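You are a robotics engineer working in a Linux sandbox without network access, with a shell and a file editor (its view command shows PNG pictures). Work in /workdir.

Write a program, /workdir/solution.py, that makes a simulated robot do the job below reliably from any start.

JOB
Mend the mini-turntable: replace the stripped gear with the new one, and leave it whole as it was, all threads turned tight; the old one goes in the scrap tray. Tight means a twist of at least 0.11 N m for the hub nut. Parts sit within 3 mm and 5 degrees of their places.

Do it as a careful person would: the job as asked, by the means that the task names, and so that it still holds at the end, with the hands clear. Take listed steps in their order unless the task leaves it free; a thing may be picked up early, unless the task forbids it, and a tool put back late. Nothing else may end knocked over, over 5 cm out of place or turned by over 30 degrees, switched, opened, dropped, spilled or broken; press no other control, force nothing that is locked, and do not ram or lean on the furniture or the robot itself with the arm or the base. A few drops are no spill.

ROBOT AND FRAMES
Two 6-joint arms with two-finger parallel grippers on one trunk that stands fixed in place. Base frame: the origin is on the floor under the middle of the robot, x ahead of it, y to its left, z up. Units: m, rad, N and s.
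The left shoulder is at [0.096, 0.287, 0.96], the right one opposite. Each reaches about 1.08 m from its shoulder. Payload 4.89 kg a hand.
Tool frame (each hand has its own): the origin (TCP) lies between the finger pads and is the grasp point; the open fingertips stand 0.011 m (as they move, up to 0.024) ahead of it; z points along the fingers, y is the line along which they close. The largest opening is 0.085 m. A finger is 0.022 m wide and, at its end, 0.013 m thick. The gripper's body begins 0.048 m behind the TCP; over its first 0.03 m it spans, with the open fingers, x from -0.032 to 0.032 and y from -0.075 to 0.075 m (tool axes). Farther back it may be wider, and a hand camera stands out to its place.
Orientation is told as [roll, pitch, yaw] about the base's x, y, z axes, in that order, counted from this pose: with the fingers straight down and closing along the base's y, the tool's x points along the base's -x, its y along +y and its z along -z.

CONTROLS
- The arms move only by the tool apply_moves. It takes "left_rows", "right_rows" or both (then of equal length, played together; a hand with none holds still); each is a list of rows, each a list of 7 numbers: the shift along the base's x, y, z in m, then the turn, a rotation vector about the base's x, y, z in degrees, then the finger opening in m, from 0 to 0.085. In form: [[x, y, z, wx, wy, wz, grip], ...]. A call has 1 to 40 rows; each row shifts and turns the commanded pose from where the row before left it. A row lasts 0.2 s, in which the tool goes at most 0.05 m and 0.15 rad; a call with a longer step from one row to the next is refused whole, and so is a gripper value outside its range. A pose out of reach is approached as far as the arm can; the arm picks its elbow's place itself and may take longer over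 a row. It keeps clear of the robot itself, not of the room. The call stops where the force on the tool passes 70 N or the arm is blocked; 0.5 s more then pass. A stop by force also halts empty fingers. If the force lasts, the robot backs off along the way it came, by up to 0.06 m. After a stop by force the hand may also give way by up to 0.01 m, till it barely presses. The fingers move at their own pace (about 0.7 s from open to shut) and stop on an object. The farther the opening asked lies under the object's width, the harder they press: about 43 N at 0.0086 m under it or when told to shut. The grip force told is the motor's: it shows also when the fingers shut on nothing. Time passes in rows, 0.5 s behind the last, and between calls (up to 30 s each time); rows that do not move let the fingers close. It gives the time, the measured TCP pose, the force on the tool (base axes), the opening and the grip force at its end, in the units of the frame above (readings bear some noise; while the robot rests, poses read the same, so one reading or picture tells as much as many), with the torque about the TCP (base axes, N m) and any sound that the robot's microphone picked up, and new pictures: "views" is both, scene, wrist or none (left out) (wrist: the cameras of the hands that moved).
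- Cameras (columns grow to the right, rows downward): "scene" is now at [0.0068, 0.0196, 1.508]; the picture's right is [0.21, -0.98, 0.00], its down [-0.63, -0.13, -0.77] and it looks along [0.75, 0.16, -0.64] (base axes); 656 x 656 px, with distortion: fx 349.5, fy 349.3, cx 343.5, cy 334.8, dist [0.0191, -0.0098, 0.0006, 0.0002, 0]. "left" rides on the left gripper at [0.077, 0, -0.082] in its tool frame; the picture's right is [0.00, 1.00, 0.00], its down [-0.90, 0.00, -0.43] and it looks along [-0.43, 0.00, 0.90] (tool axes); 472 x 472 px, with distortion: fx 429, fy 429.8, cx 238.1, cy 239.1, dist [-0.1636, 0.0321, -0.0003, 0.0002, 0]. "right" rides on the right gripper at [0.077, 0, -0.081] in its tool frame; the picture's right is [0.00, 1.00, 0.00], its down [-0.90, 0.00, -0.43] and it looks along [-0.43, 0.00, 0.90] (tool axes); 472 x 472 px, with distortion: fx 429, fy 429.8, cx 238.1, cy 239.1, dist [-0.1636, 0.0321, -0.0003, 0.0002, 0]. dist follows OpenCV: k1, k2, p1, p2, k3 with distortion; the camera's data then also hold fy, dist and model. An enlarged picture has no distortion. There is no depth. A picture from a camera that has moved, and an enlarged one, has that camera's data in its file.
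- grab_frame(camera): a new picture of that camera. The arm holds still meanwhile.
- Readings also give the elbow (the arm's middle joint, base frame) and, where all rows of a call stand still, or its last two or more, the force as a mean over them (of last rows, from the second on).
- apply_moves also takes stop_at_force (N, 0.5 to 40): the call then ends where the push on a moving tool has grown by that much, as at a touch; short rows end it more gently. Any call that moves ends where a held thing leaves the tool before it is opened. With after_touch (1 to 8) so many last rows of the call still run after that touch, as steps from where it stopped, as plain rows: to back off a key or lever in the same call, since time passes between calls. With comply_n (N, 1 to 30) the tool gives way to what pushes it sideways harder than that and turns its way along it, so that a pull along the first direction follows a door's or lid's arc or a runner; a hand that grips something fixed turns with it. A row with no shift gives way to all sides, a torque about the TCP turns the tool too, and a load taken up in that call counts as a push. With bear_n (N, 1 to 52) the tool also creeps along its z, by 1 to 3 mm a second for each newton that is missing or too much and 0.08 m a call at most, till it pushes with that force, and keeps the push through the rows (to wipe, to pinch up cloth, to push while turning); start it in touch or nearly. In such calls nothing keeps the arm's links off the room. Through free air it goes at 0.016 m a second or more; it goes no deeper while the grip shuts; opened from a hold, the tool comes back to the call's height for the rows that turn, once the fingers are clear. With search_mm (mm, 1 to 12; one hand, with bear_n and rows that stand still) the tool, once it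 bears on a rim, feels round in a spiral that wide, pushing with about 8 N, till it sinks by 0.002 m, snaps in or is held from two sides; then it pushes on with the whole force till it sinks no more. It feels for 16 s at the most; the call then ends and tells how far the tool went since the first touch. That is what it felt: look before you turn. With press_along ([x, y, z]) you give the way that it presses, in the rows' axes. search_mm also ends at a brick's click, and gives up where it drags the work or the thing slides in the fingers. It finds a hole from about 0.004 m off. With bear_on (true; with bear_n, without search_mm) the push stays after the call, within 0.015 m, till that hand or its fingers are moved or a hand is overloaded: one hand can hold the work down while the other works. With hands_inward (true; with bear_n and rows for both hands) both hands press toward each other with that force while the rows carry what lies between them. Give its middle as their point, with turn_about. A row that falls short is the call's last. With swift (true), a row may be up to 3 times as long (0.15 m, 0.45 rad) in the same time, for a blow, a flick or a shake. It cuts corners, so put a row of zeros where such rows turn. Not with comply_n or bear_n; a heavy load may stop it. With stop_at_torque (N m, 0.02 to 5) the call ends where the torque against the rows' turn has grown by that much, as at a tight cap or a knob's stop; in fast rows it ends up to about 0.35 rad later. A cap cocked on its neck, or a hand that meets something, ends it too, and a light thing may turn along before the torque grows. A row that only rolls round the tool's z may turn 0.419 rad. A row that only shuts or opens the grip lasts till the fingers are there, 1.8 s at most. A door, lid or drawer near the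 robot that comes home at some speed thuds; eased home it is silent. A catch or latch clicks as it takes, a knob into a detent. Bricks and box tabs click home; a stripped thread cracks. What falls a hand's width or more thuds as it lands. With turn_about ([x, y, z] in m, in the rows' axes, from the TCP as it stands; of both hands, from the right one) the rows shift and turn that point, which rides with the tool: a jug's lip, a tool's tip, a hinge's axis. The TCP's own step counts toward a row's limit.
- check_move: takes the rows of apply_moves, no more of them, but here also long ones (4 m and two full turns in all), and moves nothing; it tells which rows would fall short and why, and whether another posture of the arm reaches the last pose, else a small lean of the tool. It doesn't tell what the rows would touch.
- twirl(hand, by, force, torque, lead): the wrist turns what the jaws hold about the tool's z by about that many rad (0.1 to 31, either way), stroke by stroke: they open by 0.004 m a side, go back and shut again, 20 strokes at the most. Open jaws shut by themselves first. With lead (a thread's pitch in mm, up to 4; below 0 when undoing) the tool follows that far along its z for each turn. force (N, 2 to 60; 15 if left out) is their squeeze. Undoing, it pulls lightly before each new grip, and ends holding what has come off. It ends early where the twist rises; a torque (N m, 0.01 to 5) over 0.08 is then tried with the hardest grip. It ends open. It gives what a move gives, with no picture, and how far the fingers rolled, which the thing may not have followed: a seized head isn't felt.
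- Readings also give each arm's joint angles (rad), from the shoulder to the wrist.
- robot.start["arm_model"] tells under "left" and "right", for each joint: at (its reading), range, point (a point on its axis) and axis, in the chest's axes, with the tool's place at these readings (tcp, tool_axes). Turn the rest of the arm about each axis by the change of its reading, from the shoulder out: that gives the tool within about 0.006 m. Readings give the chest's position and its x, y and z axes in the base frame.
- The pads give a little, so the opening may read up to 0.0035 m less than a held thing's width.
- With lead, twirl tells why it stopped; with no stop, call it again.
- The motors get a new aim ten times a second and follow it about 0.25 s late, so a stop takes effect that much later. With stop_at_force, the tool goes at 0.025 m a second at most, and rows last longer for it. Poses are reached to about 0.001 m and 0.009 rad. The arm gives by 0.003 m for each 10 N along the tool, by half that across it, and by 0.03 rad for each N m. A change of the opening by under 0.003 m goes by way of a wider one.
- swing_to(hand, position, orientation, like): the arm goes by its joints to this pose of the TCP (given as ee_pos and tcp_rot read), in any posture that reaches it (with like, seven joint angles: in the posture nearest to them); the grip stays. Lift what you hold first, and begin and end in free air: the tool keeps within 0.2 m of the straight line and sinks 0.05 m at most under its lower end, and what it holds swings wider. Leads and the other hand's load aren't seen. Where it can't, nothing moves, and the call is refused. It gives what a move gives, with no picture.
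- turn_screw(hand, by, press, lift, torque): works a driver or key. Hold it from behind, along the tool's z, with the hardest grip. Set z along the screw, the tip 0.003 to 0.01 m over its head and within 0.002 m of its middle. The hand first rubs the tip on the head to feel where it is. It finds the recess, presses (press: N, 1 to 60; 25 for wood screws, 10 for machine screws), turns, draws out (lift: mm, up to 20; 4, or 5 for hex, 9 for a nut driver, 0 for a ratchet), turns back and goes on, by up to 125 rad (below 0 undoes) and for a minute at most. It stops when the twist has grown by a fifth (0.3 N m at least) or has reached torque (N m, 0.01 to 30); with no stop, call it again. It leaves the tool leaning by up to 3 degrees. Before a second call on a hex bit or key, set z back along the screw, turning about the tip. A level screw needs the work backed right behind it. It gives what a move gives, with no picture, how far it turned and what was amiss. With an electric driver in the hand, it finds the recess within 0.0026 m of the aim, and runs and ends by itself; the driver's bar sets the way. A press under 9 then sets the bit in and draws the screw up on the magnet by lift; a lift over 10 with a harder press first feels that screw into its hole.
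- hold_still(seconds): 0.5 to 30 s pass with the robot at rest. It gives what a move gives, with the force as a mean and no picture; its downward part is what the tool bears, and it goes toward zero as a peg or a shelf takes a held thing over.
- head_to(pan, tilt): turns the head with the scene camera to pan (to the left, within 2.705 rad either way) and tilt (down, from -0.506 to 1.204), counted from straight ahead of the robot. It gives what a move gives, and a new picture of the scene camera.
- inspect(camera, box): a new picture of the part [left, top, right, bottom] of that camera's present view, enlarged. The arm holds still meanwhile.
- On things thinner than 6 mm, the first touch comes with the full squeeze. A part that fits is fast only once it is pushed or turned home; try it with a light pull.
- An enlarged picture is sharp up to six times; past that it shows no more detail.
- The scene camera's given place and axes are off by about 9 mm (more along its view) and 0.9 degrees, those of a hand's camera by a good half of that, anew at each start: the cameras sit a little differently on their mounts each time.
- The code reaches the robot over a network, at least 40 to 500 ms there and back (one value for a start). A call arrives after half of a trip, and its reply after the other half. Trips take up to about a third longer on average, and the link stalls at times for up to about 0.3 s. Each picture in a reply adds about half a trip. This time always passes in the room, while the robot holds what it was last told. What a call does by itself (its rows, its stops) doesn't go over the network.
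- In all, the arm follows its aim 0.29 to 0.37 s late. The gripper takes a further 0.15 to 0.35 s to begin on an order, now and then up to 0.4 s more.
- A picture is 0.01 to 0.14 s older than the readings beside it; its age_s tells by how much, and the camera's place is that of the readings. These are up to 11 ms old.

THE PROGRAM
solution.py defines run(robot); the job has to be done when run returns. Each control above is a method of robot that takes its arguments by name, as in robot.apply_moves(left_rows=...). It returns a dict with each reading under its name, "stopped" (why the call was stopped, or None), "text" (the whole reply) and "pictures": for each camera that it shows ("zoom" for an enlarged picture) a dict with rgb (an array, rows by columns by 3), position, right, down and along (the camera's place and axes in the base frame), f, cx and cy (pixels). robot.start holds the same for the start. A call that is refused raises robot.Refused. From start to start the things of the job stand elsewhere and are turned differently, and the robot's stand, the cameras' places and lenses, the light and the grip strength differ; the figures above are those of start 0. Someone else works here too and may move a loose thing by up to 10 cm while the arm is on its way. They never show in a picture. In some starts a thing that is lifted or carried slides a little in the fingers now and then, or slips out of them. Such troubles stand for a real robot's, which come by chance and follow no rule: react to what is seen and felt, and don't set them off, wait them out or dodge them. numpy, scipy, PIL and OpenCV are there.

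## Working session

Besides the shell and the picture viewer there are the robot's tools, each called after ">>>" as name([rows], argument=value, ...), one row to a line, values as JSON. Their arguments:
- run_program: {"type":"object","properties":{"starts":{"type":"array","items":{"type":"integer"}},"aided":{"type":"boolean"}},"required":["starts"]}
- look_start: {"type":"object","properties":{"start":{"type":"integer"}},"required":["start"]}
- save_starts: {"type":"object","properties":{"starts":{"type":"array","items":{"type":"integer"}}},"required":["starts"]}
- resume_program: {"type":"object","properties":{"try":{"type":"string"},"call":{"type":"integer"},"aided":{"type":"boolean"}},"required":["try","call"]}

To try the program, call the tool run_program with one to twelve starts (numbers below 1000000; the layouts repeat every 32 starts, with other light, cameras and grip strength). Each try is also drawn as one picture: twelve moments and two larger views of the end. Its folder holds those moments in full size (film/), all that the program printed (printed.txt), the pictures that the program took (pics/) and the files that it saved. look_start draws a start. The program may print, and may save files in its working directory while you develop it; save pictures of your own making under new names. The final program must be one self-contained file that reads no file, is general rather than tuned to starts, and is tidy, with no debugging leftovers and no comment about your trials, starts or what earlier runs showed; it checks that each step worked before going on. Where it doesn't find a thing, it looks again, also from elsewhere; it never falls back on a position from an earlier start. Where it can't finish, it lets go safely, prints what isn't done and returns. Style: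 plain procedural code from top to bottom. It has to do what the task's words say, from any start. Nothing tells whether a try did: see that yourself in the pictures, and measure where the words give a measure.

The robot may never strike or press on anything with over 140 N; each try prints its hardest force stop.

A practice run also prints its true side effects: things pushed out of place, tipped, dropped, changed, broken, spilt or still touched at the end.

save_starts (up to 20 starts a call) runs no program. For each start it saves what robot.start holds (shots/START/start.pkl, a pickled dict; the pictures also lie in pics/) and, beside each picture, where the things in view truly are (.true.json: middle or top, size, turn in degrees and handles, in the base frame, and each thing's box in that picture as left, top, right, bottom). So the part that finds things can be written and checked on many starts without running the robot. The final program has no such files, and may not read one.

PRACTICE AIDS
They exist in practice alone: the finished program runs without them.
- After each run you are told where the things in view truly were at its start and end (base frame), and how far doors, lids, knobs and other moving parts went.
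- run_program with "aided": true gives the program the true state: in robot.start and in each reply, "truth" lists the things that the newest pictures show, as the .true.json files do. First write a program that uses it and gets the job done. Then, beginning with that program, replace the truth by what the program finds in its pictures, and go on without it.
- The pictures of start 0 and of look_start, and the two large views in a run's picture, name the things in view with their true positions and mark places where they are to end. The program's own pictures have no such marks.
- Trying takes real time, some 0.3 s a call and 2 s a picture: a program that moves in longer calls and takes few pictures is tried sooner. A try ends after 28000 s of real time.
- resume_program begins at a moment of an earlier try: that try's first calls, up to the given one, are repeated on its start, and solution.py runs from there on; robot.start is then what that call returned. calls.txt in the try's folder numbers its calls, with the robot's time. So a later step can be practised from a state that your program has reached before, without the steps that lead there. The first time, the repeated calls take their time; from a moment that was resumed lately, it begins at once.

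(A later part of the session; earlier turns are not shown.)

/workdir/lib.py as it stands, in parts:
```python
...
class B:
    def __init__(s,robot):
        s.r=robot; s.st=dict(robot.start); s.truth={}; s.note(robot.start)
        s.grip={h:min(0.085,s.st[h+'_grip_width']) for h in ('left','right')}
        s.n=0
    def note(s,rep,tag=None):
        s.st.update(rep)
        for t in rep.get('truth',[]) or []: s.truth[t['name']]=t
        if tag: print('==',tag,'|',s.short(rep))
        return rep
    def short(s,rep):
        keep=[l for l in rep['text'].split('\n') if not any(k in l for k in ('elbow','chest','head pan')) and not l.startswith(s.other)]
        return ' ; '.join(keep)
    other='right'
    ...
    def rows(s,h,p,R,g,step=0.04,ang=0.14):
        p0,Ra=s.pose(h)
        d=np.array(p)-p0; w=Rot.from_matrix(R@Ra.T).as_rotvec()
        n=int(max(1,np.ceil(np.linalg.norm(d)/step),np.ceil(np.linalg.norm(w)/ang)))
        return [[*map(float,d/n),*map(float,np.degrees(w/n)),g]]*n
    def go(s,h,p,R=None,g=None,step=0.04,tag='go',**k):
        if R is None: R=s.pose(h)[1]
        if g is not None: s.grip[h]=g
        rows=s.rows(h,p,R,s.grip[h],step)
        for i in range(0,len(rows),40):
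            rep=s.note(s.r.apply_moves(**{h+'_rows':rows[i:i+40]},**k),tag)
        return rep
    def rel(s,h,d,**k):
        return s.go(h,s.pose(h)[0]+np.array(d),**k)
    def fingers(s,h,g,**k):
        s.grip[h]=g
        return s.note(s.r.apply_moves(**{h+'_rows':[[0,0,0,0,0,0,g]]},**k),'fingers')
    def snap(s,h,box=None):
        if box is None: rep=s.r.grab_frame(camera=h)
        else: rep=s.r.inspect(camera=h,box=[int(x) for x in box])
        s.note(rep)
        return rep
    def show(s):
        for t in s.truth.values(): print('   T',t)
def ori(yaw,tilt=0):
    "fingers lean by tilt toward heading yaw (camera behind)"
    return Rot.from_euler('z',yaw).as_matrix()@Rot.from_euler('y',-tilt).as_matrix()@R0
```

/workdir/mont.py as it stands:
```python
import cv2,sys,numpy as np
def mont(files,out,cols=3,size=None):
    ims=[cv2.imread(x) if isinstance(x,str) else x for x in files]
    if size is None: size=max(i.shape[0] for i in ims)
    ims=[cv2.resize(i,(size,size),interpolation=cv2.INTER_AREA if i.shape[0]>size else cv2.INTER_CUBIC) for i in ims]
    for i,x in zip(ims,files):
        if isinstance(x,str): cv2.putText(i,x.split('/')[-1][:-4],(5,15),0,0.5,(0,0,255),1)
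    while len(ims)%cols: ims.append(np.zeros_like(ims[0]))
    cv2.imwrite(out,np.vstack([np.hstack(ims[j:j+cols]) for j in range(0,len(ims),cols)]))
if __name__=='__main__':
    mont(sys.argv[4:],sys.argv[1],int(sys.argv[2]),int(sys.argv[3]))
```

View /workdir/v/m.png

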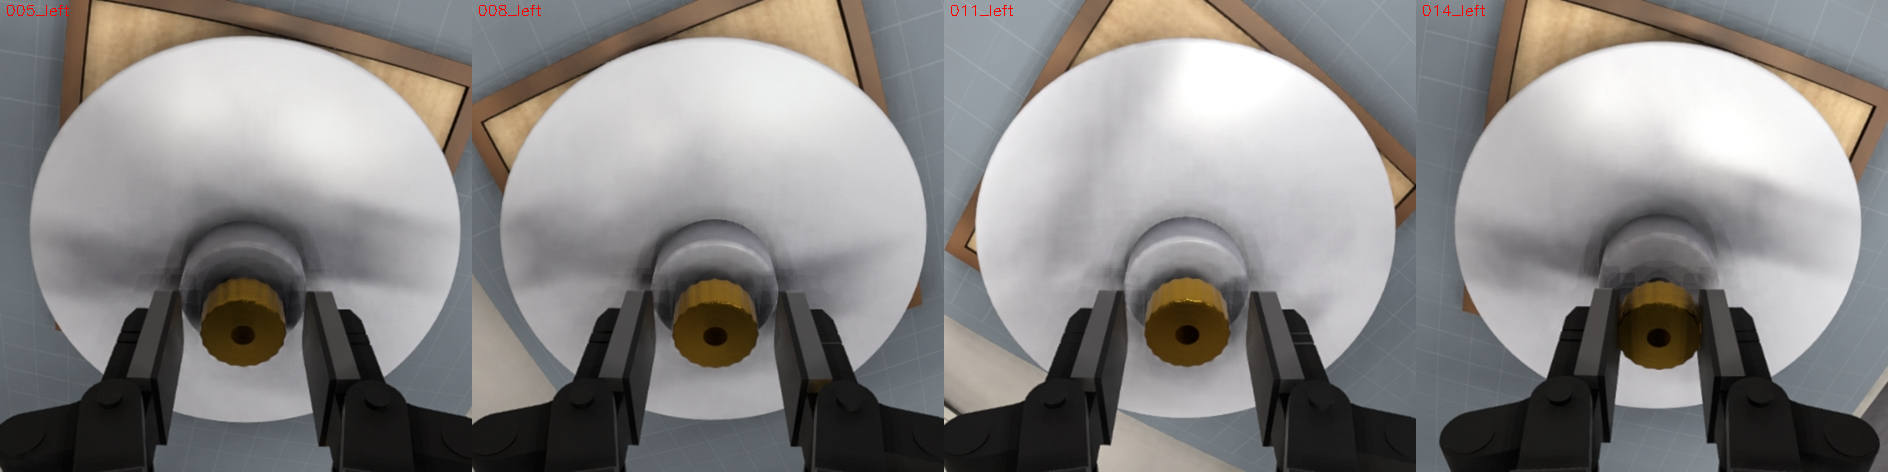

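```bash
cd /workdir; python3 - <<'EOF'
s=open('lib.py').read()
s=s.replace("rows=s.rows(h,p,R,s.grip[h],step)\n","rows=s.rows(h,p,R,s.grip[h],step)\n        if 'stop_at_force' not in k: rows=rows+[[0,0,0,0,0,0,s.grip[h]]]*3\n")
s=s.replace("if not any(k in l for k in ('elbow','chest','head pan'))","if not any(k in l for k in ('elbow','chest','head pan','joint'))")
s=s.replace("return ' ; '.join(keep)","return ' ; '.join(keep).replace('left_','')")
s=s.replace("s.grip={h:min(0.085,s.st[h+'_grip_width']) for h in ('left','right')}","s.grip={h:min(0.085,s.st.get(h+'_grip_width',0.085)) for h in ('left','right')}")
open('lib.py','w').write(s)
EOF
cat > solution.py <<'EOF'
import sys; sys.path.insert(0,'/workdir')
from lib import *
def run(robot):
    b=B(robot); h='left'
    b.note(robot.hold_still(seconds=0.5),'hold')
    b.grip[h]=0.0
    c=np.array([0.796,0.265,0]); u=np.array([-1,1,0])/2**.5; v=np.array([-1,-1,0])/2**.5; z=np.array([0,0,1.])
    b.rel(h,[0,0,0.04])
    p=c+0.13*u+0.13*v
    b.go(h,p+0.9*z,ori(1.3))
    b.go(h,p+0.80*z,ori(1.3))
    b.go(h,p+0.78*z,stop_at_force=4,step=0.002)
    b.fingers(h,0.04)
    b.rel(h,[0,0,0.12]); b.snap(h)
    b.go(h,c+0.9*z,ori(0.785),g=0.06); b.snap(h); b.snap(h,[158,170,318,330])
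    b.go(h,c+0.846*z)
    b.fingers(h,0.0); b.snap(h)
    b.go(h,c+0.90*z,step=0.005); b.snap(h)
    p=c+0.255*u+0.08*v
    b.go(h,p+0.90*z); b.note(robot.grab_frame(camera='scene'))
    b.go(h,p+0.81*z)
    b.go(h,p+0.78*z,stop_at_force=4,step=0.002)
    b.fingers(h,0.06)
    b.rel(h,[0,0,0.12]); b.snap(h)
    b.go(h,c+0.9*z,ori(0.785),g=0.085); b.snap(h); b.snap(h,[118,100,358,340])
    b.go(h,c+0.9*z,ori(-0.785)); b.snap(h); b.snap(h,[118,100,358,340])
    b.show()
EOF
```

```text
(no output)
```

>>> resume_program(try="006_start0", call=9, aided=true)

```text
start 0: the program ran to its end; ended at 252 s after 29 calls; force stops 0; side effects: none; picture: runs/007_start0/film.png
truly, at the start (base frame, m): gear middle [0.873, 0.115, 0.781], turned 114.0 degrees; mini-turntable platter middle [0.796, 0.265, 0.826], turned -45.0 degrees; hub nut middle [0.796, 0.265, 0.844], turned -45.0 degrees; scrap tray top [0.99, 0.07, 0.769], turned -45.0 degrees; mini-turntable base middle [0.796, 0.265, 0.807], turned -45.0 degrees; repair board middle [0.781, 0.251, 0.756], turned -45.0 degrees; yellow painting t-shirt middle [0.664, 0.759, 0.784]
truly, at the end (base frame, m): gear middle [0.873, 0.115, 0.781], turned 114.0 degrees; gear bridge middle [0.796, 0.265, 0.804], turned -45.0 degrees; slip ring middle [0.796, 0.264, 0.811], turned -45.0 degrees; mini-turntable platter middle [0.559, 0.388, 0.776], turned -45.0 degrees; hub nut middle [0.612, 0.265, 0.772], turned 32.0 degrees; stripped gear middle [0.795, 0.264, 0.806], turned -45.0 degrees; scrap tray top [0.99, 0.071, 0.769], turned -45.0 degrees; mini-turntable base middle [0.796, 0.265, 0.807], turned -45.0 degrees; repair board middle [0.781, 0.251, 0.756], turned -45.0 degrees;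 scrap tray middle [0.99, 0.071, 0.776], turned -45.0 degrees; turntable leaflet middle [1.135, 0.344, 0.873], turned -58.0 degrees
5, 0.0, 0.785] ; wrist_force: [0.3, -0.2, -0.5] ; mean force: [-0.07, 0.21, -0.06] ; torque: [-0.02, 0.01, -0.01] ; grip_width: 0.0602 ; finger_force: 0.0
== go | clock: 244.6 ; ee_pos: [0.5598, 0.387, 0.9168] ; tcp_rot: [0.005, 0.0, 0.785] ; wrist_force: [0.3, 0.6, 0.6] ; mean force: [-0.56, 0.05, 0.57] ; torque: [0.02, 0.0, 0.01] ; grip_width: 0.0602 ; finger_force: 0.0
== go | clock: 247.5 ; ee_pos: [0.795, 0.2654, 0.8986] ; tcp_rot: [0.0, 0.0, 0.785] ; wrist_force: [-0.1, 0.1, -0.8] ; mean force: [0.52, -0.5, 0.16] ; torque: [0.02, 0.03, 0.03] ; grip_width: 0.0851 ; finger_force: 0.1
== go | clock: 251.5 ; ee_pos: [0.7963, 0.2663, 0.901] ; tcp_rot: [-0.004, -0.002, -0.782] ; wrist_force: [-0.2, -0.5, -0.1] ; mean force: [-0.03, 0.05, -0.17] ; torque: [-0.01, -0.02, 0.01] ; grip_width: 0.0851 ; finger_force: 0.0
   T {'name': 'gear', 'centre': [0.873, 0.115, 0.781], 'size': [0.051, 0.051, 0.032], 'yaw': 114.0, 'tilt': 0, 'foot_top_z': [0.765, 0.797]}
   T {'name': 'mini-turntable platter', 'centre': [0.559, 0.388, 0.776], 'size': [0.15, 0.15, 0.022], 'yaw': -45.0, 'tilt': 0, 'foot_top_z': [0.765, 0.787]}
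   T {'name': 'hub nut', 'centre': [0.612, 0.265, 0.772], 'size': [0.024, 0.024, 0.014], 'yaw': 32.0, 'tilt': 0, 'foot_top_z': [0.765, 0.779]}
   T {'name': 'scrap tray', 'centre': [0.99, 0.071, 0.776], 'size': [0.1, 0.09, 0.022], 'yaw': -45.0, 'tilt': 0, 'foot_top_z': [0.765, 0.787]}
   T {'name': 'mini-turntable base', 'centre': [0.796, 0.265, 0.807], 'size': [0.152, 0.152, 0.084], 'yaw': -45.0, 'tilt': 0, 'foot_top_z': [0.765, 0.849]}
   T {'name': 'repair board', 'centre': [0.781, 0.251, 0.756], 'size': [0.68, 0.3, 0.033], 'yaw': -45.0, 'tilt': 0, 'foot_top_z': [0.74, 0.773]}
   T {'name': 'turntable leaflet', 'centre': [1.135, 0.344, 0.873], 'size': [0.42, 0.193, 0.265], 'yaw': -58.0, 'tilt': 0, 'foot_top_z': [0.74, 1.005]}
   T {'name': 'yellow painting t-shirt', 'centre': [0.664, 0.759, 0.784], 'corners': [[0.656, 0.858, 0.802], [0.55, 0.746, 0.743], [0.723, 0.61, 0.747], [0.796, 0.748, 0.742]], 'top_z': 0.884}
   T {'name': 'gear bridge', 'centre': [0.796, 0.265, 0.804], 'size': [0.116, 0.054, 0.006], 'yaw': -45.0, 'tilt': 0, 'foot_top_z': [0.801, 0.807]}
   T {'name': 'slip ring', 'centre': [0.796, 0.264, 0.811], 'size': [0.054, 0.054, 0.008], 'yaw': -45.0, 'tilt': 0, 'foot_top_z': [0.807, 0.815]}
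   T {'name': 'stripped gear', 'centre': [0.795, 0.264, 0.806], 'size': [0.051, 0.048, 0.032], 'yaw': -45.0, 'tilt': 0, 'foot_top_z': [0.79, 0.822]}
```

```bash
cd /workdir; cat runs/007_start0/printed.txt | head -18| cut -c1-300; cat runs/007_start0/calls.txt | tail -5; python3 mont.py v/m.png 4 472 $(ls runs/007_start0/pics/*.png | tail -n 11)
```

```text
== hold | clock: 211.3 ; ee_pos: [0.7958, 0.2653, 0.8763] ; tcp_rot: [0.016, -0.011, 2.648] ; wrist_force: [0.2, -0.3, -0.1] ; mean force: [-0.35, 0.25, -0.51] ; torque: [0.01, 0.01, -0.01] ; grip_width: 0.0242 ; finger_force: 42.7
== go | clock: 213.0 ; ee_pos: [0.7959, 0.2654, 0.9168] ; tcp_rot: [0.016, -0.011, 2.648] ; wrist_force: [-0.4, -0.3, -0.9] ; mean force: [-0.23, -0.09, -0.1] ; torque: [0.0, 0.01, -0.03] ; grip_width: 0.0242 ; finger_force: 43.3
== go | clock: 216.3 ; ee_pos: [0.6113, 0.2657, 0.9001] ; tcp_rot: [-0.003, 0.0, 1.3] ; wrist_force: [-0.1, 1.0, -0.8] ; mean force: [-0.3, -0.24, -0.23] ; torque: [0.01, -0.02, -0.04] ; grip_width: 0.0242 ; finger_force: 43.1
== go | clock: 218.3 ; ee_pos: [0.6131, 0.2652, 0.8001] ; tcp_rot: [-0.003, 0.0, 1.3] ; wrist_force: [0.2, -0.1, -0.7] ; mean force: [0.31, 0.27, -0.66] ; torque: [-0.02, 0.0, 0.01] ; grip_width: 0.0242 ; finger_force: 43.2
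== go | clock: 220.0 ; ee_pos: [0.6124, 0.2646, 0.7934] ; tcp_rot: [-0.003, 0.0, 1.3] ; wrist_force: [-0.5, 0.3, 0.4] ; torque: [-0.01, 0.0, 0.02] ; grip_width: 0.0242 ; finger_force: 42.5 ; stopped in row 6 (left hand): the force on the tool changed by as much as was asked; the commanded pose now l
== fingers | clock: 221.3 ; ee_pos: [0.6124, 0.2646, 0.7934] ; tcp_rot: [-0.003, 0.0, 1.3] ; wrist_force: [0.3, 0.0, 0.8] ; mean force: [-0.04, 0.14, 0.05] ; torque: [0.01, 0.04, 0.0] ; grip_width: 0.0397 ; finger_force: 0.0
== go | clock: 223.2 ; ee_pos: [0.6122, 0.2641, 0.9145] ; tcp_rot: [-0.003, 0.0, 1.3] ; wrist_force: [0.8, -1.0, 0.1] ; mean force: [-0.33, 0.08, 0.52] ; torque: [-0.05, -0.02, -0.02] ; grip_width: 0.0397 ; finger_force: 0.1
== go | clock: 225.7 ; ee_pos: [0.7962, 0.2652, 0.8991] ; tcp_rot: [0.003, -0.004, 0.785] ; wrist_force: [-0.3, 0.1, 0.5] ; mean force: [0.58, -0.09, 0.14] ; torque: [-0.01, -0.01, -0.02] ; grip_width: 0.0597 ; finger_force: 0.1
== go | clock: 227.7 ; ee_pos: [0.797, 0.2644, 0.846] ; tcp_rot: [0.003, -0.004, 0.785] ; wrist_force: [0.3, -1.3, 0.3] ; mean force: [0.15, -0.15, -0.35] ; torque: [-0.01, -0.05, 0.0] ; grip_width: 0.0597 ; finger_force: 0.0
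== fingers | clock: 230.3 ; ee_pos: [0.7963, 0.265, 0.8462] ; tcp_rot: [0.007, -0.003, 0.785] ; wrist_force: [0.3, -0.5, -0.2] ; mean force: [-0.29, 0.34, 0.06] ; torque: [0.04, 0.01, 0.04] ; grip_width: 0.0407 ; finger_force: 42.2
== go | clock: 234.0 ; ee_pos: [0.7963, 0.265, 0.8993] ; tcp_rot: [0.007, -0.003, 0.785] ; wrist_force: [-0.9, -0.3, -1.2] ; mean force: [-0.03, -0.02, -1.06] ; torque: [0.01, 0.01, 0.0] ; grip_width: 0.0407 ; finger_force: 42.1
== go | clock: 236.8 ; ee_pos: [0.5586, 0.3898, 0.9002] ; tcp_rot: [0.004, 0.002, 0.785] ; wrist_force: [-0.3, 0.0, -1.2] ; mean force: [-0.64, 0.27, -1.43] ; torque: [0.01, 0.02, 0.0] ; grip_width: 0.0407 ; finger_force: 42.2
== go | clock: 238.9 ; ee_pos: [0.5596, 0.3889, 0.8095] ; tcp_rot: [0.002, 0.002, 0.785] ; wrist_force: [-0.8, -0.8, -1.1] ; mean force: [0.23, -0.08, -1.82] ; torque: [0.0, 0.0, -0.01] ; grip_width: 0.0407 ; finger_force: 42.1
== go | clock: 241.4 ; ee_pos: [0.5592, 0.388, 0.7961] ; tcp_rot: [0.005, 0.0, 0.785] ; wrist_force: [-0.3, 0.0, 0.1] ; torque: [-0.04, 0.01, 0.0] ; grip_width: 0.0407 ; finger_force: 42.3 ; stopped in row 9 (left hand): the force on the tool changed by as much as was asked; the commanded pose now l
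== fingers | clock: 242.7 ; ee_pos: [0.5592, 0.388, 0.7961] ; tcp_rot: [0.005, 0.0, 0.785] ; wrist_force: [0.3, -0.2, -0.5] ; mean force: [-0.07, 0.21, -0.06] ; torque: [-0.02, 0.01, -0.01] ; grip_width: 0.0602 ; finger_force: 0.0
== go | clock: 244.6 ; ee_pos: [0.5598, 0.387, 0.9168] ; tcp_rot: [0.005, 0.0, 0.785] ; wrist_force: [0.3, 0.6, 0.6] ; mean force: [-0.56, 0.05, 0.57] ; torque: [0.02, 0.0, 0.01] ; grip_width: 0.0602 ; finger_force: 0.0
== go | clock: 247.5 ; ee_pos: [0.795, 0.2654, 0.8986] ; tcp_rot: [0.0, 0.0, 0.785] ; wrist_force: [-0.1, 0.1, -0.8] ; mean force: [0.52, -0.5, 0.16] ; torque: [0.02, 0.03, 0.03] ; grip_width: 0.0851 ; finger_force: 0.1
== go | clock: 251.5 ; ee_pos: [0.7963, 0.2663, 0.901] ; tcp_rot: [-0.004, -0.002, -0.782] ; wrist_force: [-0.2, -0.5, -0.1] ; mean force: [-0.03, 0.05, -0.17] ; torque: [-0.01, -0.02, 0.01] ; grip_width: 0.0851 ; finger_force: 0.0
34 247.6 s grab_frame
35 247.7 s inspect
36 251.5 s apply_moves
37 251.6 s grab_frame
38 251.7 s inspect
```

View /workdir/v/m.png

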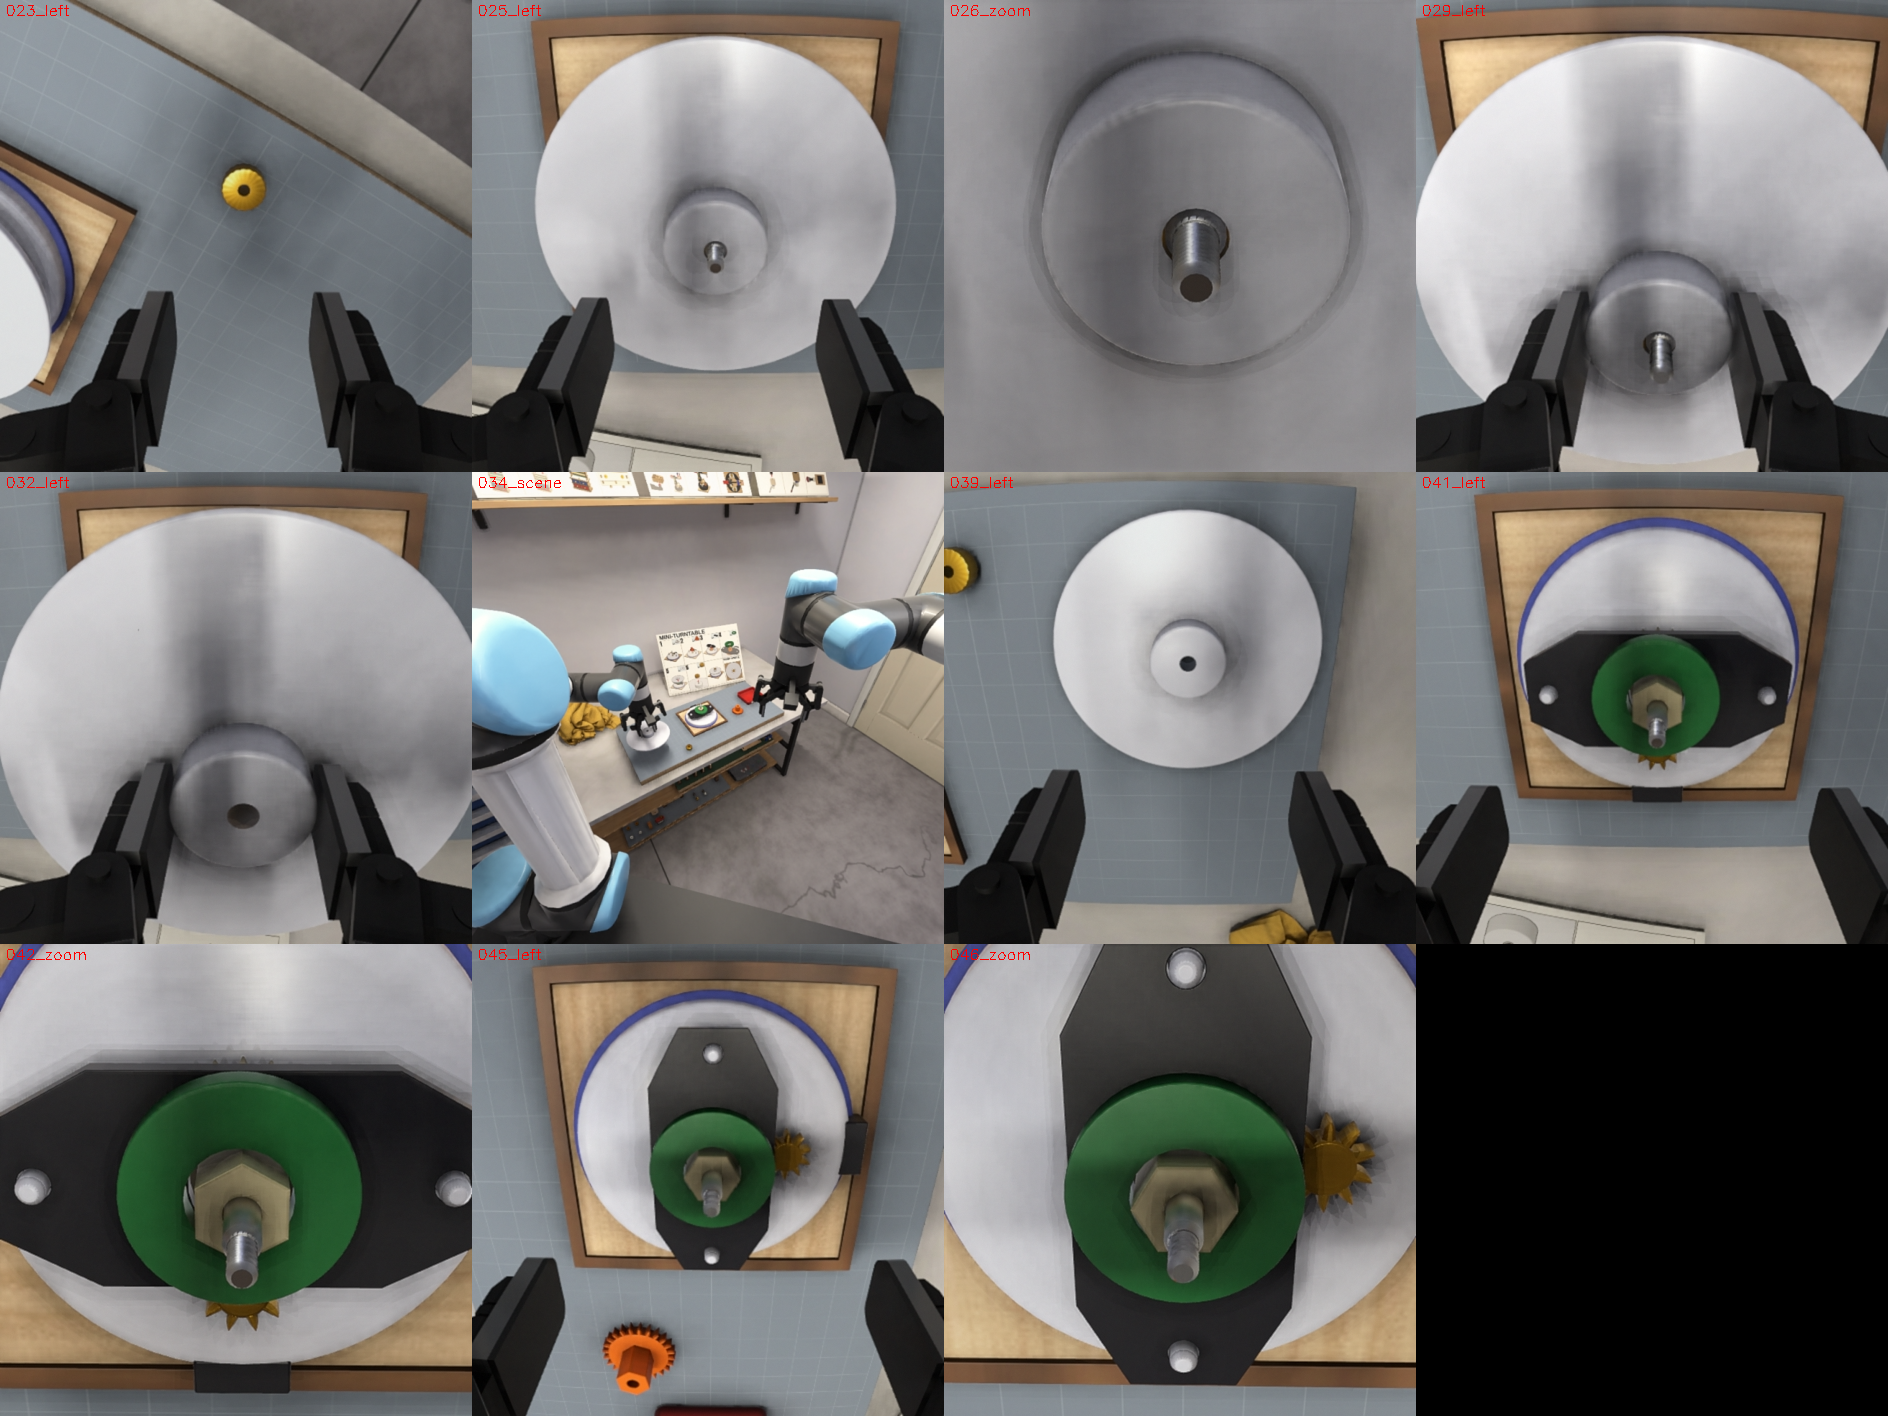

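```bash
cd /workdir; cat > solution.py <<'EOF'
import sys; sys.path.insert(0,'/workdir')
from lib import *
def run(robot):
    b=B(robot); h='left'
    b.note(robot.hold_still(seconds=0.5),'hold')
    b.grip[h]=0.085
    c=np.array([0.796,0.265,0]); u=np.array([-1,1,0])/2**.5; v=np.array([-1,-1,0])/2**.5; z=np.array([0,0,1.])
    def put(p,zz):
        b.go(h,p+0.89*z); b.go(h,p+(zz+0.008)*z)
        b.go(h,p+(zz-0.01)*z,stop_at_force=4,step=0.002)
    # ring
    b.go(h,c+0.86*z,g=0.066)
    b.go(h,c+0.829*z); b.fingers(h,0.0); b.snap(h)
    b.go(h,c+0.885*z,step=0.006); b.snap(h)
    put(c+0.14*u+0.03*v,0.787); b.fingers(h,0.066); b.rel(h,[0,0,0.11]); b.snap(h)
    # bridge
    b.go(h,c+0.89*z,g=0.066); b.snap(h); b.snap(h,[118,100,358,340])
    b.go(h,c+0.82*z); b.fingers(h,0.0); b.snap(h)
    b.go(h,c+0.885*z,step=0.006); b.snap(h)
    put(c+0.22*u-0.06*v,0.785); b.fingers(h,0.066); b.rel(h,[0,0,0.11]); b.snap(h)
    # gear
    b.go(h,c+0.89*z,g=0.085); b.snap(h); b.snap(h,[138,140,338,340])
    b.go(h,c+0.89*z,ori(0.785),g=0.04); b.snap(h); b.snap(h,[138,140,338,340])
    b.go(h,c+0.828*z); b.fingers(h,0.0); b.snap(h)
    b.go(h,c+0.895*z,step=0.006); b.snap(h)
    put(c+0.07*u+0.135*v,0.803); b.fingers(h,0.04); b.rel(h,[0,0,0.09]); b.snap(h)
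    b.go(h,c+0.89*z,g=0.085); b.snap(h); b.snap(h,[138,140,338,340])
    b.go(h,c+0.89*z,ori(-0.785)); b.snap(h); b.snap(h,[138,140,338,340])
    b.note(robot.inspect(camera='scene',box=[270,290,380,400]))
    b.show()
EOF
```

```text
(no output)
```

>>> resume_program(try="007_start0", call=36, aided=true)

```text
start 0: the program ran to its end; ended at 321 s after 51 calls; force stops 0; side effects: none; picture: runs/008_start0/film.png
truly, at the start (base frame, m): gear middle [0.873, 0.115, 0.781], turned 114.0 degrees; mini-turntable platter middle [0.796, 0.265, 0.826], turned -45.0 degrees; hub nut middle [0.796, 0.265, 0.844], turned -45.0 degrees; scrap tray top [0.99, 0.07, 0.769], turned -45.0 degrees; mini-turntable base middle [0.796, 0.265, 0.807], turned -45.0 degrees; repair board middle [0.781, 0.251, 0.756], turned -45.0 degrees; yellow painting t-shirt middle [0.664, 0.759, 0.784]
truly, at the end (base frame, m): gear middle [0.873, 0.115, 0.781], turned 114.0 degrees; gear bridge middle [0.682, 0.464, 0.768], turned -45.0 degrees; slip ring middle [0.675, 0.342, 0.769], turned -45.0 degrees; mini-turntable platter middle [0.559, 0.388, 0.776], turned -45.0 degrees; hub nut middle [0.613, 0.265, 0.772], turned 32.0 degrees; stripped gear middle [0.65, 0.218, 0.781], turned -45.0 degrees; scrap tray top [0.99, 0.071, 0.769], turned -45.0 degrees; mini-turntable base middle [0.796, 0.265, 0.807], turned -45.0 degrees; repair board middle [0.781, 0.251, 0.756], turned -45.0 degrees; scrap tray middle [0.99, 0.071, 0.776], turned -45.0 degrees; turntable leaflet middle [1.135, 0.344, 0.873], turned -58.0 degrees
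02, 0.782] ; wrist_force: [-0.2, 0.4, 0.9] ; mean force: [0.08, 0.21, 0.17] ; torque: [0.01, 0.02, 0.02] ; grip_width: 0.0402 ; finger_force: 0.1
== go | clock: 314.3 ; ee_pos: [0.6504, 0.219, 0.8928] ; tcp_rot: [-0.003, 0.002, 0.782] ; wrist_force: [-0.4, 0.3, -0.2] ; mean force: [-0.2, -0.1, 0.28] ; torque: [-0.02, -0.01, -0.04] ; grip_width: 0.0402 ; finger_force: 0.1
== go | clock: 316.6 ; ee_pos: [0.7974, 0.2655, 0.8889] ; tcp_rot: [-0.002, 0.002, 0.782] ; wrist_force: [-0.3, -0.2, 0.4] ; mean force: [0.67, 0.19, 0.14] ; torque: [0.01, 0.01, -0.04] ; grip_width: 0.0853 ; finger_force: 0.0
== go | clock: 320.6 ; ee_pos: [0.7951, 0.2646, 0.8904] ; tcp_rot: [-0.003, 0.002, -0.784] ; wrist_force: [0.1, 0.4, 0.8] ; mean force: [-0.09, 0.04, 0.19] ; torque: [0.02, 0.05, 0.01] ; grip_width: 0.0853 ; finger_force: 0.0
   T {'name': 'gear', 'centre': [0.873, 0.115, 0.781], 'size': [0.051, 0.051, 0.032], 'yaw': 114.0, 'tilt': 0, 'foot_top_z': [0.765, 0.797]}
   T {'name': 'mini-turntable platter', 'centre': [0.559, 0.388, 0.776], 'size': [0.15, 0.15, 0.022], 'yaw': -45.0, 'tilt': 0, 'foot_top_z': [0.765, 0.787]}
   T {'name': 'hub nut', 'centre': [0.613, 0.265, 0.772], 'size': [0.024, 0.024, 0.014], 'yaw': 32.0, 'tilt': 0, 'foot_top_z': [0.765, 0.779]}
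   T {'name': 'scrap tray', 'centre': [0.99, 0.071, 0.776], 'size': [0.1, 0.09, 0.022], 'yaw': -45.0, 'tilt': 0, 'foot_top_z': [0.765, 0.787]}
   T {'name': 'mini-turntable base', 'centre': [0.796, 0.265, 0.807], 'size': [0.152, 0.152, 0.084], 'yaw': -45.0, 'tilt': 0, 'foot_top_z': [0.765, 0.849]}
   T {'name': 'repair board', 'centre': [0.781, 0.251, 0.756], 'size': [0.68, 0.3, 0.033], 'yaw': -45.0, 'tilt': 0, 'foot_top_z': [0.74, 0.773]}
   T {'name': 'turntable leaflet', 'centre': [1.135, 0.344, 0.873], 'size': [0.42, 0.193, 0.265], 'yaw': -58.0, 'tilt': 0, 'foot_top_z': [0.74, 1.005]}
   T {'name': 'gear bridge', 'centre': [0.682, 0.464, 0.768], 'size': [0.116, 0.054, 0.006], 'yaw': -45.0, 'tilt': 0, 'foot_top_z': [0.765, 0.771]}
   T {'name': 'slip ring', 'centre': [0.675, 0.342, 0.769], 'size': [0.054, 0.054, 0.008], 'yaw': -45.0, 'tilt': 0, 'foot_top_z': [0.765, 0.773]}
   T {'name': 'stripped gear', 'centre': [0.65, 0.218, 0.781], 'size': [0.051, 0.048, 0.032], 'yaw': -45.0, 'tilt': 0, 'foot_top_z': [0.765, 0.797]}
   T {'name': 'yellow painting t-shirt', 'centre': [0.664, 0.759, 0.784], 'corners': [[0.656, 0.858, 0.802], [0.55, 0.746, 0.743], [0.723, 0.61, 0.747], [0.796, 0.748, 0.742]], 'top_z': 0.884}
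```

```bash
cd /workdir; cat runs/008_start0/printed.txt | grep == | sed 's/wrist_force[^;]*;//; s/torque[^;]*;//' | cut -c1-200; cat runs/008_start0/calls.txt | tail -2; python3 mont.py v/m.png 4 472 $(ls runs/008_start0/pics/*.png | tail -n 20)
```

```text
== hold | clock: 252.5 ; ee_pos: [0.7967, 0.2658, 0.9004] ; tcp_rot: [-0.003, -0.004, -0.783] ;  mean force: [-0.05, -0.08, -0.35] ;  grip_width: 0.0853 ; finger_force: 0.1
== go | clock: 254.2 ; ee_pos: [0.7954, 0.2657, 0.8593] ; tcp_rot: [-0.003, -0.004, -0.783] ;  mean force: [-0.1, 0.27, -0.11] ;  grip_width: 0.0662 ; finger_force: 0.1
== go | clock: 255.7 ; ee_pos: [0.7967, 0.2651, 0.8282] ; tcp_rot: [-0.003, -0.004, -0.783] ;  mean force: [0.34, -0.13, -0.58] ;  grip_width: 0.0662 ; finger_force: 0.0
== fingers | clock: 257.9 ; ee_pos: [0.7967, 0.2652, 0.8283] ; tcp_rot: [-0.003, -0.004, -0.783] ;  mean force: [-0.01, 0.21, 0.09] ;  grip_width: 0.0542 ; finger_force: 42.1
== go | clock: 261.4 ; ee_pos: [0.7955, 0.2648, 0.8868] ; tcp_rot: [-0.003, -0.004, -0.783] ;  mean force: [-0.01, 0.18, 0.01] ;  grip_width: 0.0542 ; finger_force: 42.9
== go | clock: 263.7 ; ee_pos: [0.6763, 0.3424, 0.8906] ; tcp_rot: [-0.003, -0.004, -0.783] ;  mean force: [-0.4, 0.23, 0.01] ;  grip_width: 0.0542 ; finger_force: 42.5
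== go | clock: 265.6 ; ee_pos: [0.6758, 0.3425, 0.7947] ; tcp_rot: [-0.003, -0.004, -0.783] ;  mean force: [0.6, -0.01, -0.42] ;  grip_width: 0.0542 ; finger_force: 42.0
== go | clock: 267.4 ; ee_pos: [0.6757, 0.3426, 0.7865] ; tcp_rot: [-0.003, -0.004, -0.783] ;   grip_width: 0.0542 ; finger_force: 42.5 ; stopped in row 6 (left hand): the force on the tool changed by
== fingers | clock: 268.7 ; ee_pos: [0.6757, 0.3425, 0.7865] ; tcp_rot: [-0.003, -0.004, -0.783] ;  mean force: [0.12, -0.01, -0.09] ;  grip_width: 0.066 ; finger_force: 0.0
== go | clock: 270.7 ; ee_pos: [0.6751, 0.3435, 0.8955] ; tcp_rot: [-0.003, -0.004, -0.783] ;  mean force: [-0.41, -0.18, 0.49] ;  grip_width: 0.0657 ; finger_force: 0.1
== go | clock: 272.9 ; ee_pos: [0.7967, 0.2652, 0.8909] ; tcp_rot: [-0.003, -0.004, -0.783] ;  mean force: [0.27, -0.58, -0.06] ;  grip_width: 0.0657 ; finger_force: 0.0
== go | clock: 274.9 ; ee_pos: [0.7961, 0.2641, 0.8201] ; tcp_rot: [-0.003, -0.004, -0.783] ;  mean force: [0.38, 0.0, -0.35] ;  grip_width: 0.0657 ; finger_force: 0.0
== fingers | clock: 277.1 ; ee_pos: [0.7962, 0.2641, 0.8204] ; tcp_rot: [-0.002, -0.004, -0.783] ;  mean force: [0.08, 0.31, 0.09] ;  grip_width: 0.0538 ; finger_force: 41.8
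== go | clock: 280.8 ; ee_pos: [0.7955, 0.2657, 0.8849] ; tcp_rot: [-0.003, -0.004, -0.783] ;  mean force: [-0.12, -0.03, -0.61] ;  grip_width: 0.0538 ; finger_force: 42.1
== go | clock: 283.4 ; ee_pos: [0.6825, 0.4625, 0.89] ; tcp_rot: [-0.003, -0.004, -0.783] ;  mean force: [-0.31, 0.16, -0.28] ;  grip_width: 0.0538 ; finger_force: 42.7
== go | clock: 285.4 ; ee_pos: [0.6825, 0.4636, 0.7938] ; tcp_rot: [-0.003, -0.004, -0.783] ;  mean force: [0.35, 0.19, -0.79] ;  grip_width: 0.0538 ; finger_force: 42.4
== go | clock: 287.3 ; ee_pos: [0.6831, 0.4638, 0.7853] ; tcp_rot: [-0.002, -0.004, -0.783] ;   grip_width: 0.0538 ; finger_force: 42.6 ; stopped in row 6 (left hand): the force on the tool changed by
== fingers | clock: 289.0 ; ee_pos: [0.6831, 0.4638, 0.7853] ; tcp_rot: [-0.002, -0.004, -0.783] ;  mean force: [0.05, -0.36, 0.03] ;  grip_width: 0.0669 ; finger_force: 0.0
== go | clock: 290.9 ; ee_pos: [0.682, 0.4623, 0.8952] ; tcp_rot: [-0.002, -0.004, -0.783] ;  mean force: [-0.26, -0.07, 0.29] ;  grip_width: 0.0669 ; finger_force: 0.1
== go | clock: 293.6 ; ee_pos: [0.7964, 0.266, 0.8895] ; tcp_rot: [-0.002, -0.004, -0.783] ;  mean force: [0.4, -0.33, -0.06] ;  grip_width: 0.0854 ; finger_force: 0.1
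== go | clock: 297.6 ; ee_pos: [0.7971, 0.265, 0.8903] ; tcp_rot: [-0.003, 0.002, 0.782] ;  mean force: [0.07, 0.04, -0.12] ;  grip_width: 0.0405 ; finger_force: 0.1
== go | clock: 299.6 ; ee_pos: [0.7964, 0.2648, 0.827] ; tcp_rot: [-0.003, 0.002, 0.782] ;  mean force: [0.62, 0.1, -0.38] ;  grip_width: 0.0405 ; finger_force: 0.2
== fingers | clock: 301.1 ; ee_pos: [0.7963, 0.2649, 0.827] ; tcp_rot: [-0.003, 0.002, 0.782] ;  mean force: [-0.36, 0.2, -0.04] ;  grip_width: 0.02 ; finger_force: 43.1
== go | clock: 305.0 ; ee_pos: [0.7961, 0.2646, 0.8956] ; tcp_rot: [-0.003, 0.002, 0.782] ;  mean force: [-0.31, -0.26, -0.26] ;  grip_width: 0.02 ; finger_force: 42.6
== go | clock: 307.3 ; ee_pos: [0.6511, 0.2184, 0.8903] ; tcp_rot: [-0.003, 0.002, 0.782] ;  mean force: [-0.47, -0.01, -0.09] ;  grip_width: 0.02 ; finger_force: 42.8
== go | clock: 309.0 ; ee_pos: [0.6508, 0.2201, 0.8111] ; tcp_rot: [-0.003, 0.002, 0.782] ;  mean force: [0.02, -0.07, -0.98] ;  grip_width: 0.02 ; finger_force: 42.3
== go | clock: 311.1 ; ee_pos: [0.651, 0.2194, 0.802] ; tcp_rot: [-0.003, 0.002, 0.782] ;   grip_width: 0.02 ; finger_force: 42.3 ; stopped in row 8 (left hand): the force on the tool changed by as mu
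== fingers | clock: 312.4 ; ee_pos: [0.651, 0.2194, 0.802] ; tcp_rot: [-0.003, 0.002, 0.782] ;  mean force: [0.08, 0.21, 0.17] ;  grip_width: 0.0402 ; finger_force: 0.1
== go | clock: 314.3 ; ee_pos: [0.6504, 0.219, 0.8928] ; tcp_rot: [-0.003, 0.002, 0.782] ;  mean force: [-0.2, -0.1, 0.28] ;  grip_width: 0.0402 ; finger_force: 0.1
== go | clock: 316.6 ; ee_pos: [0.7974, 0.2655, 0.8889] ; tcp_rot: [-0.002, 0.002, 0.782] ;  mean force: [0.67, 0.19, 0.14] ;  grip_width: 0.0853 ; finger_force: 0.0
== go | clock: 320.6 ; ee_pos: [0.7951, 0.2646, 0.8904] ; tcp_rot: [-0.003, 0.002, -0.784] ;  mean force: [-0.09, 0.04, 0.19] ;  grip_width: 0.0853 ; finger_force: 0.0
86 320.9 s inspect
87 321.0 s inspect
```

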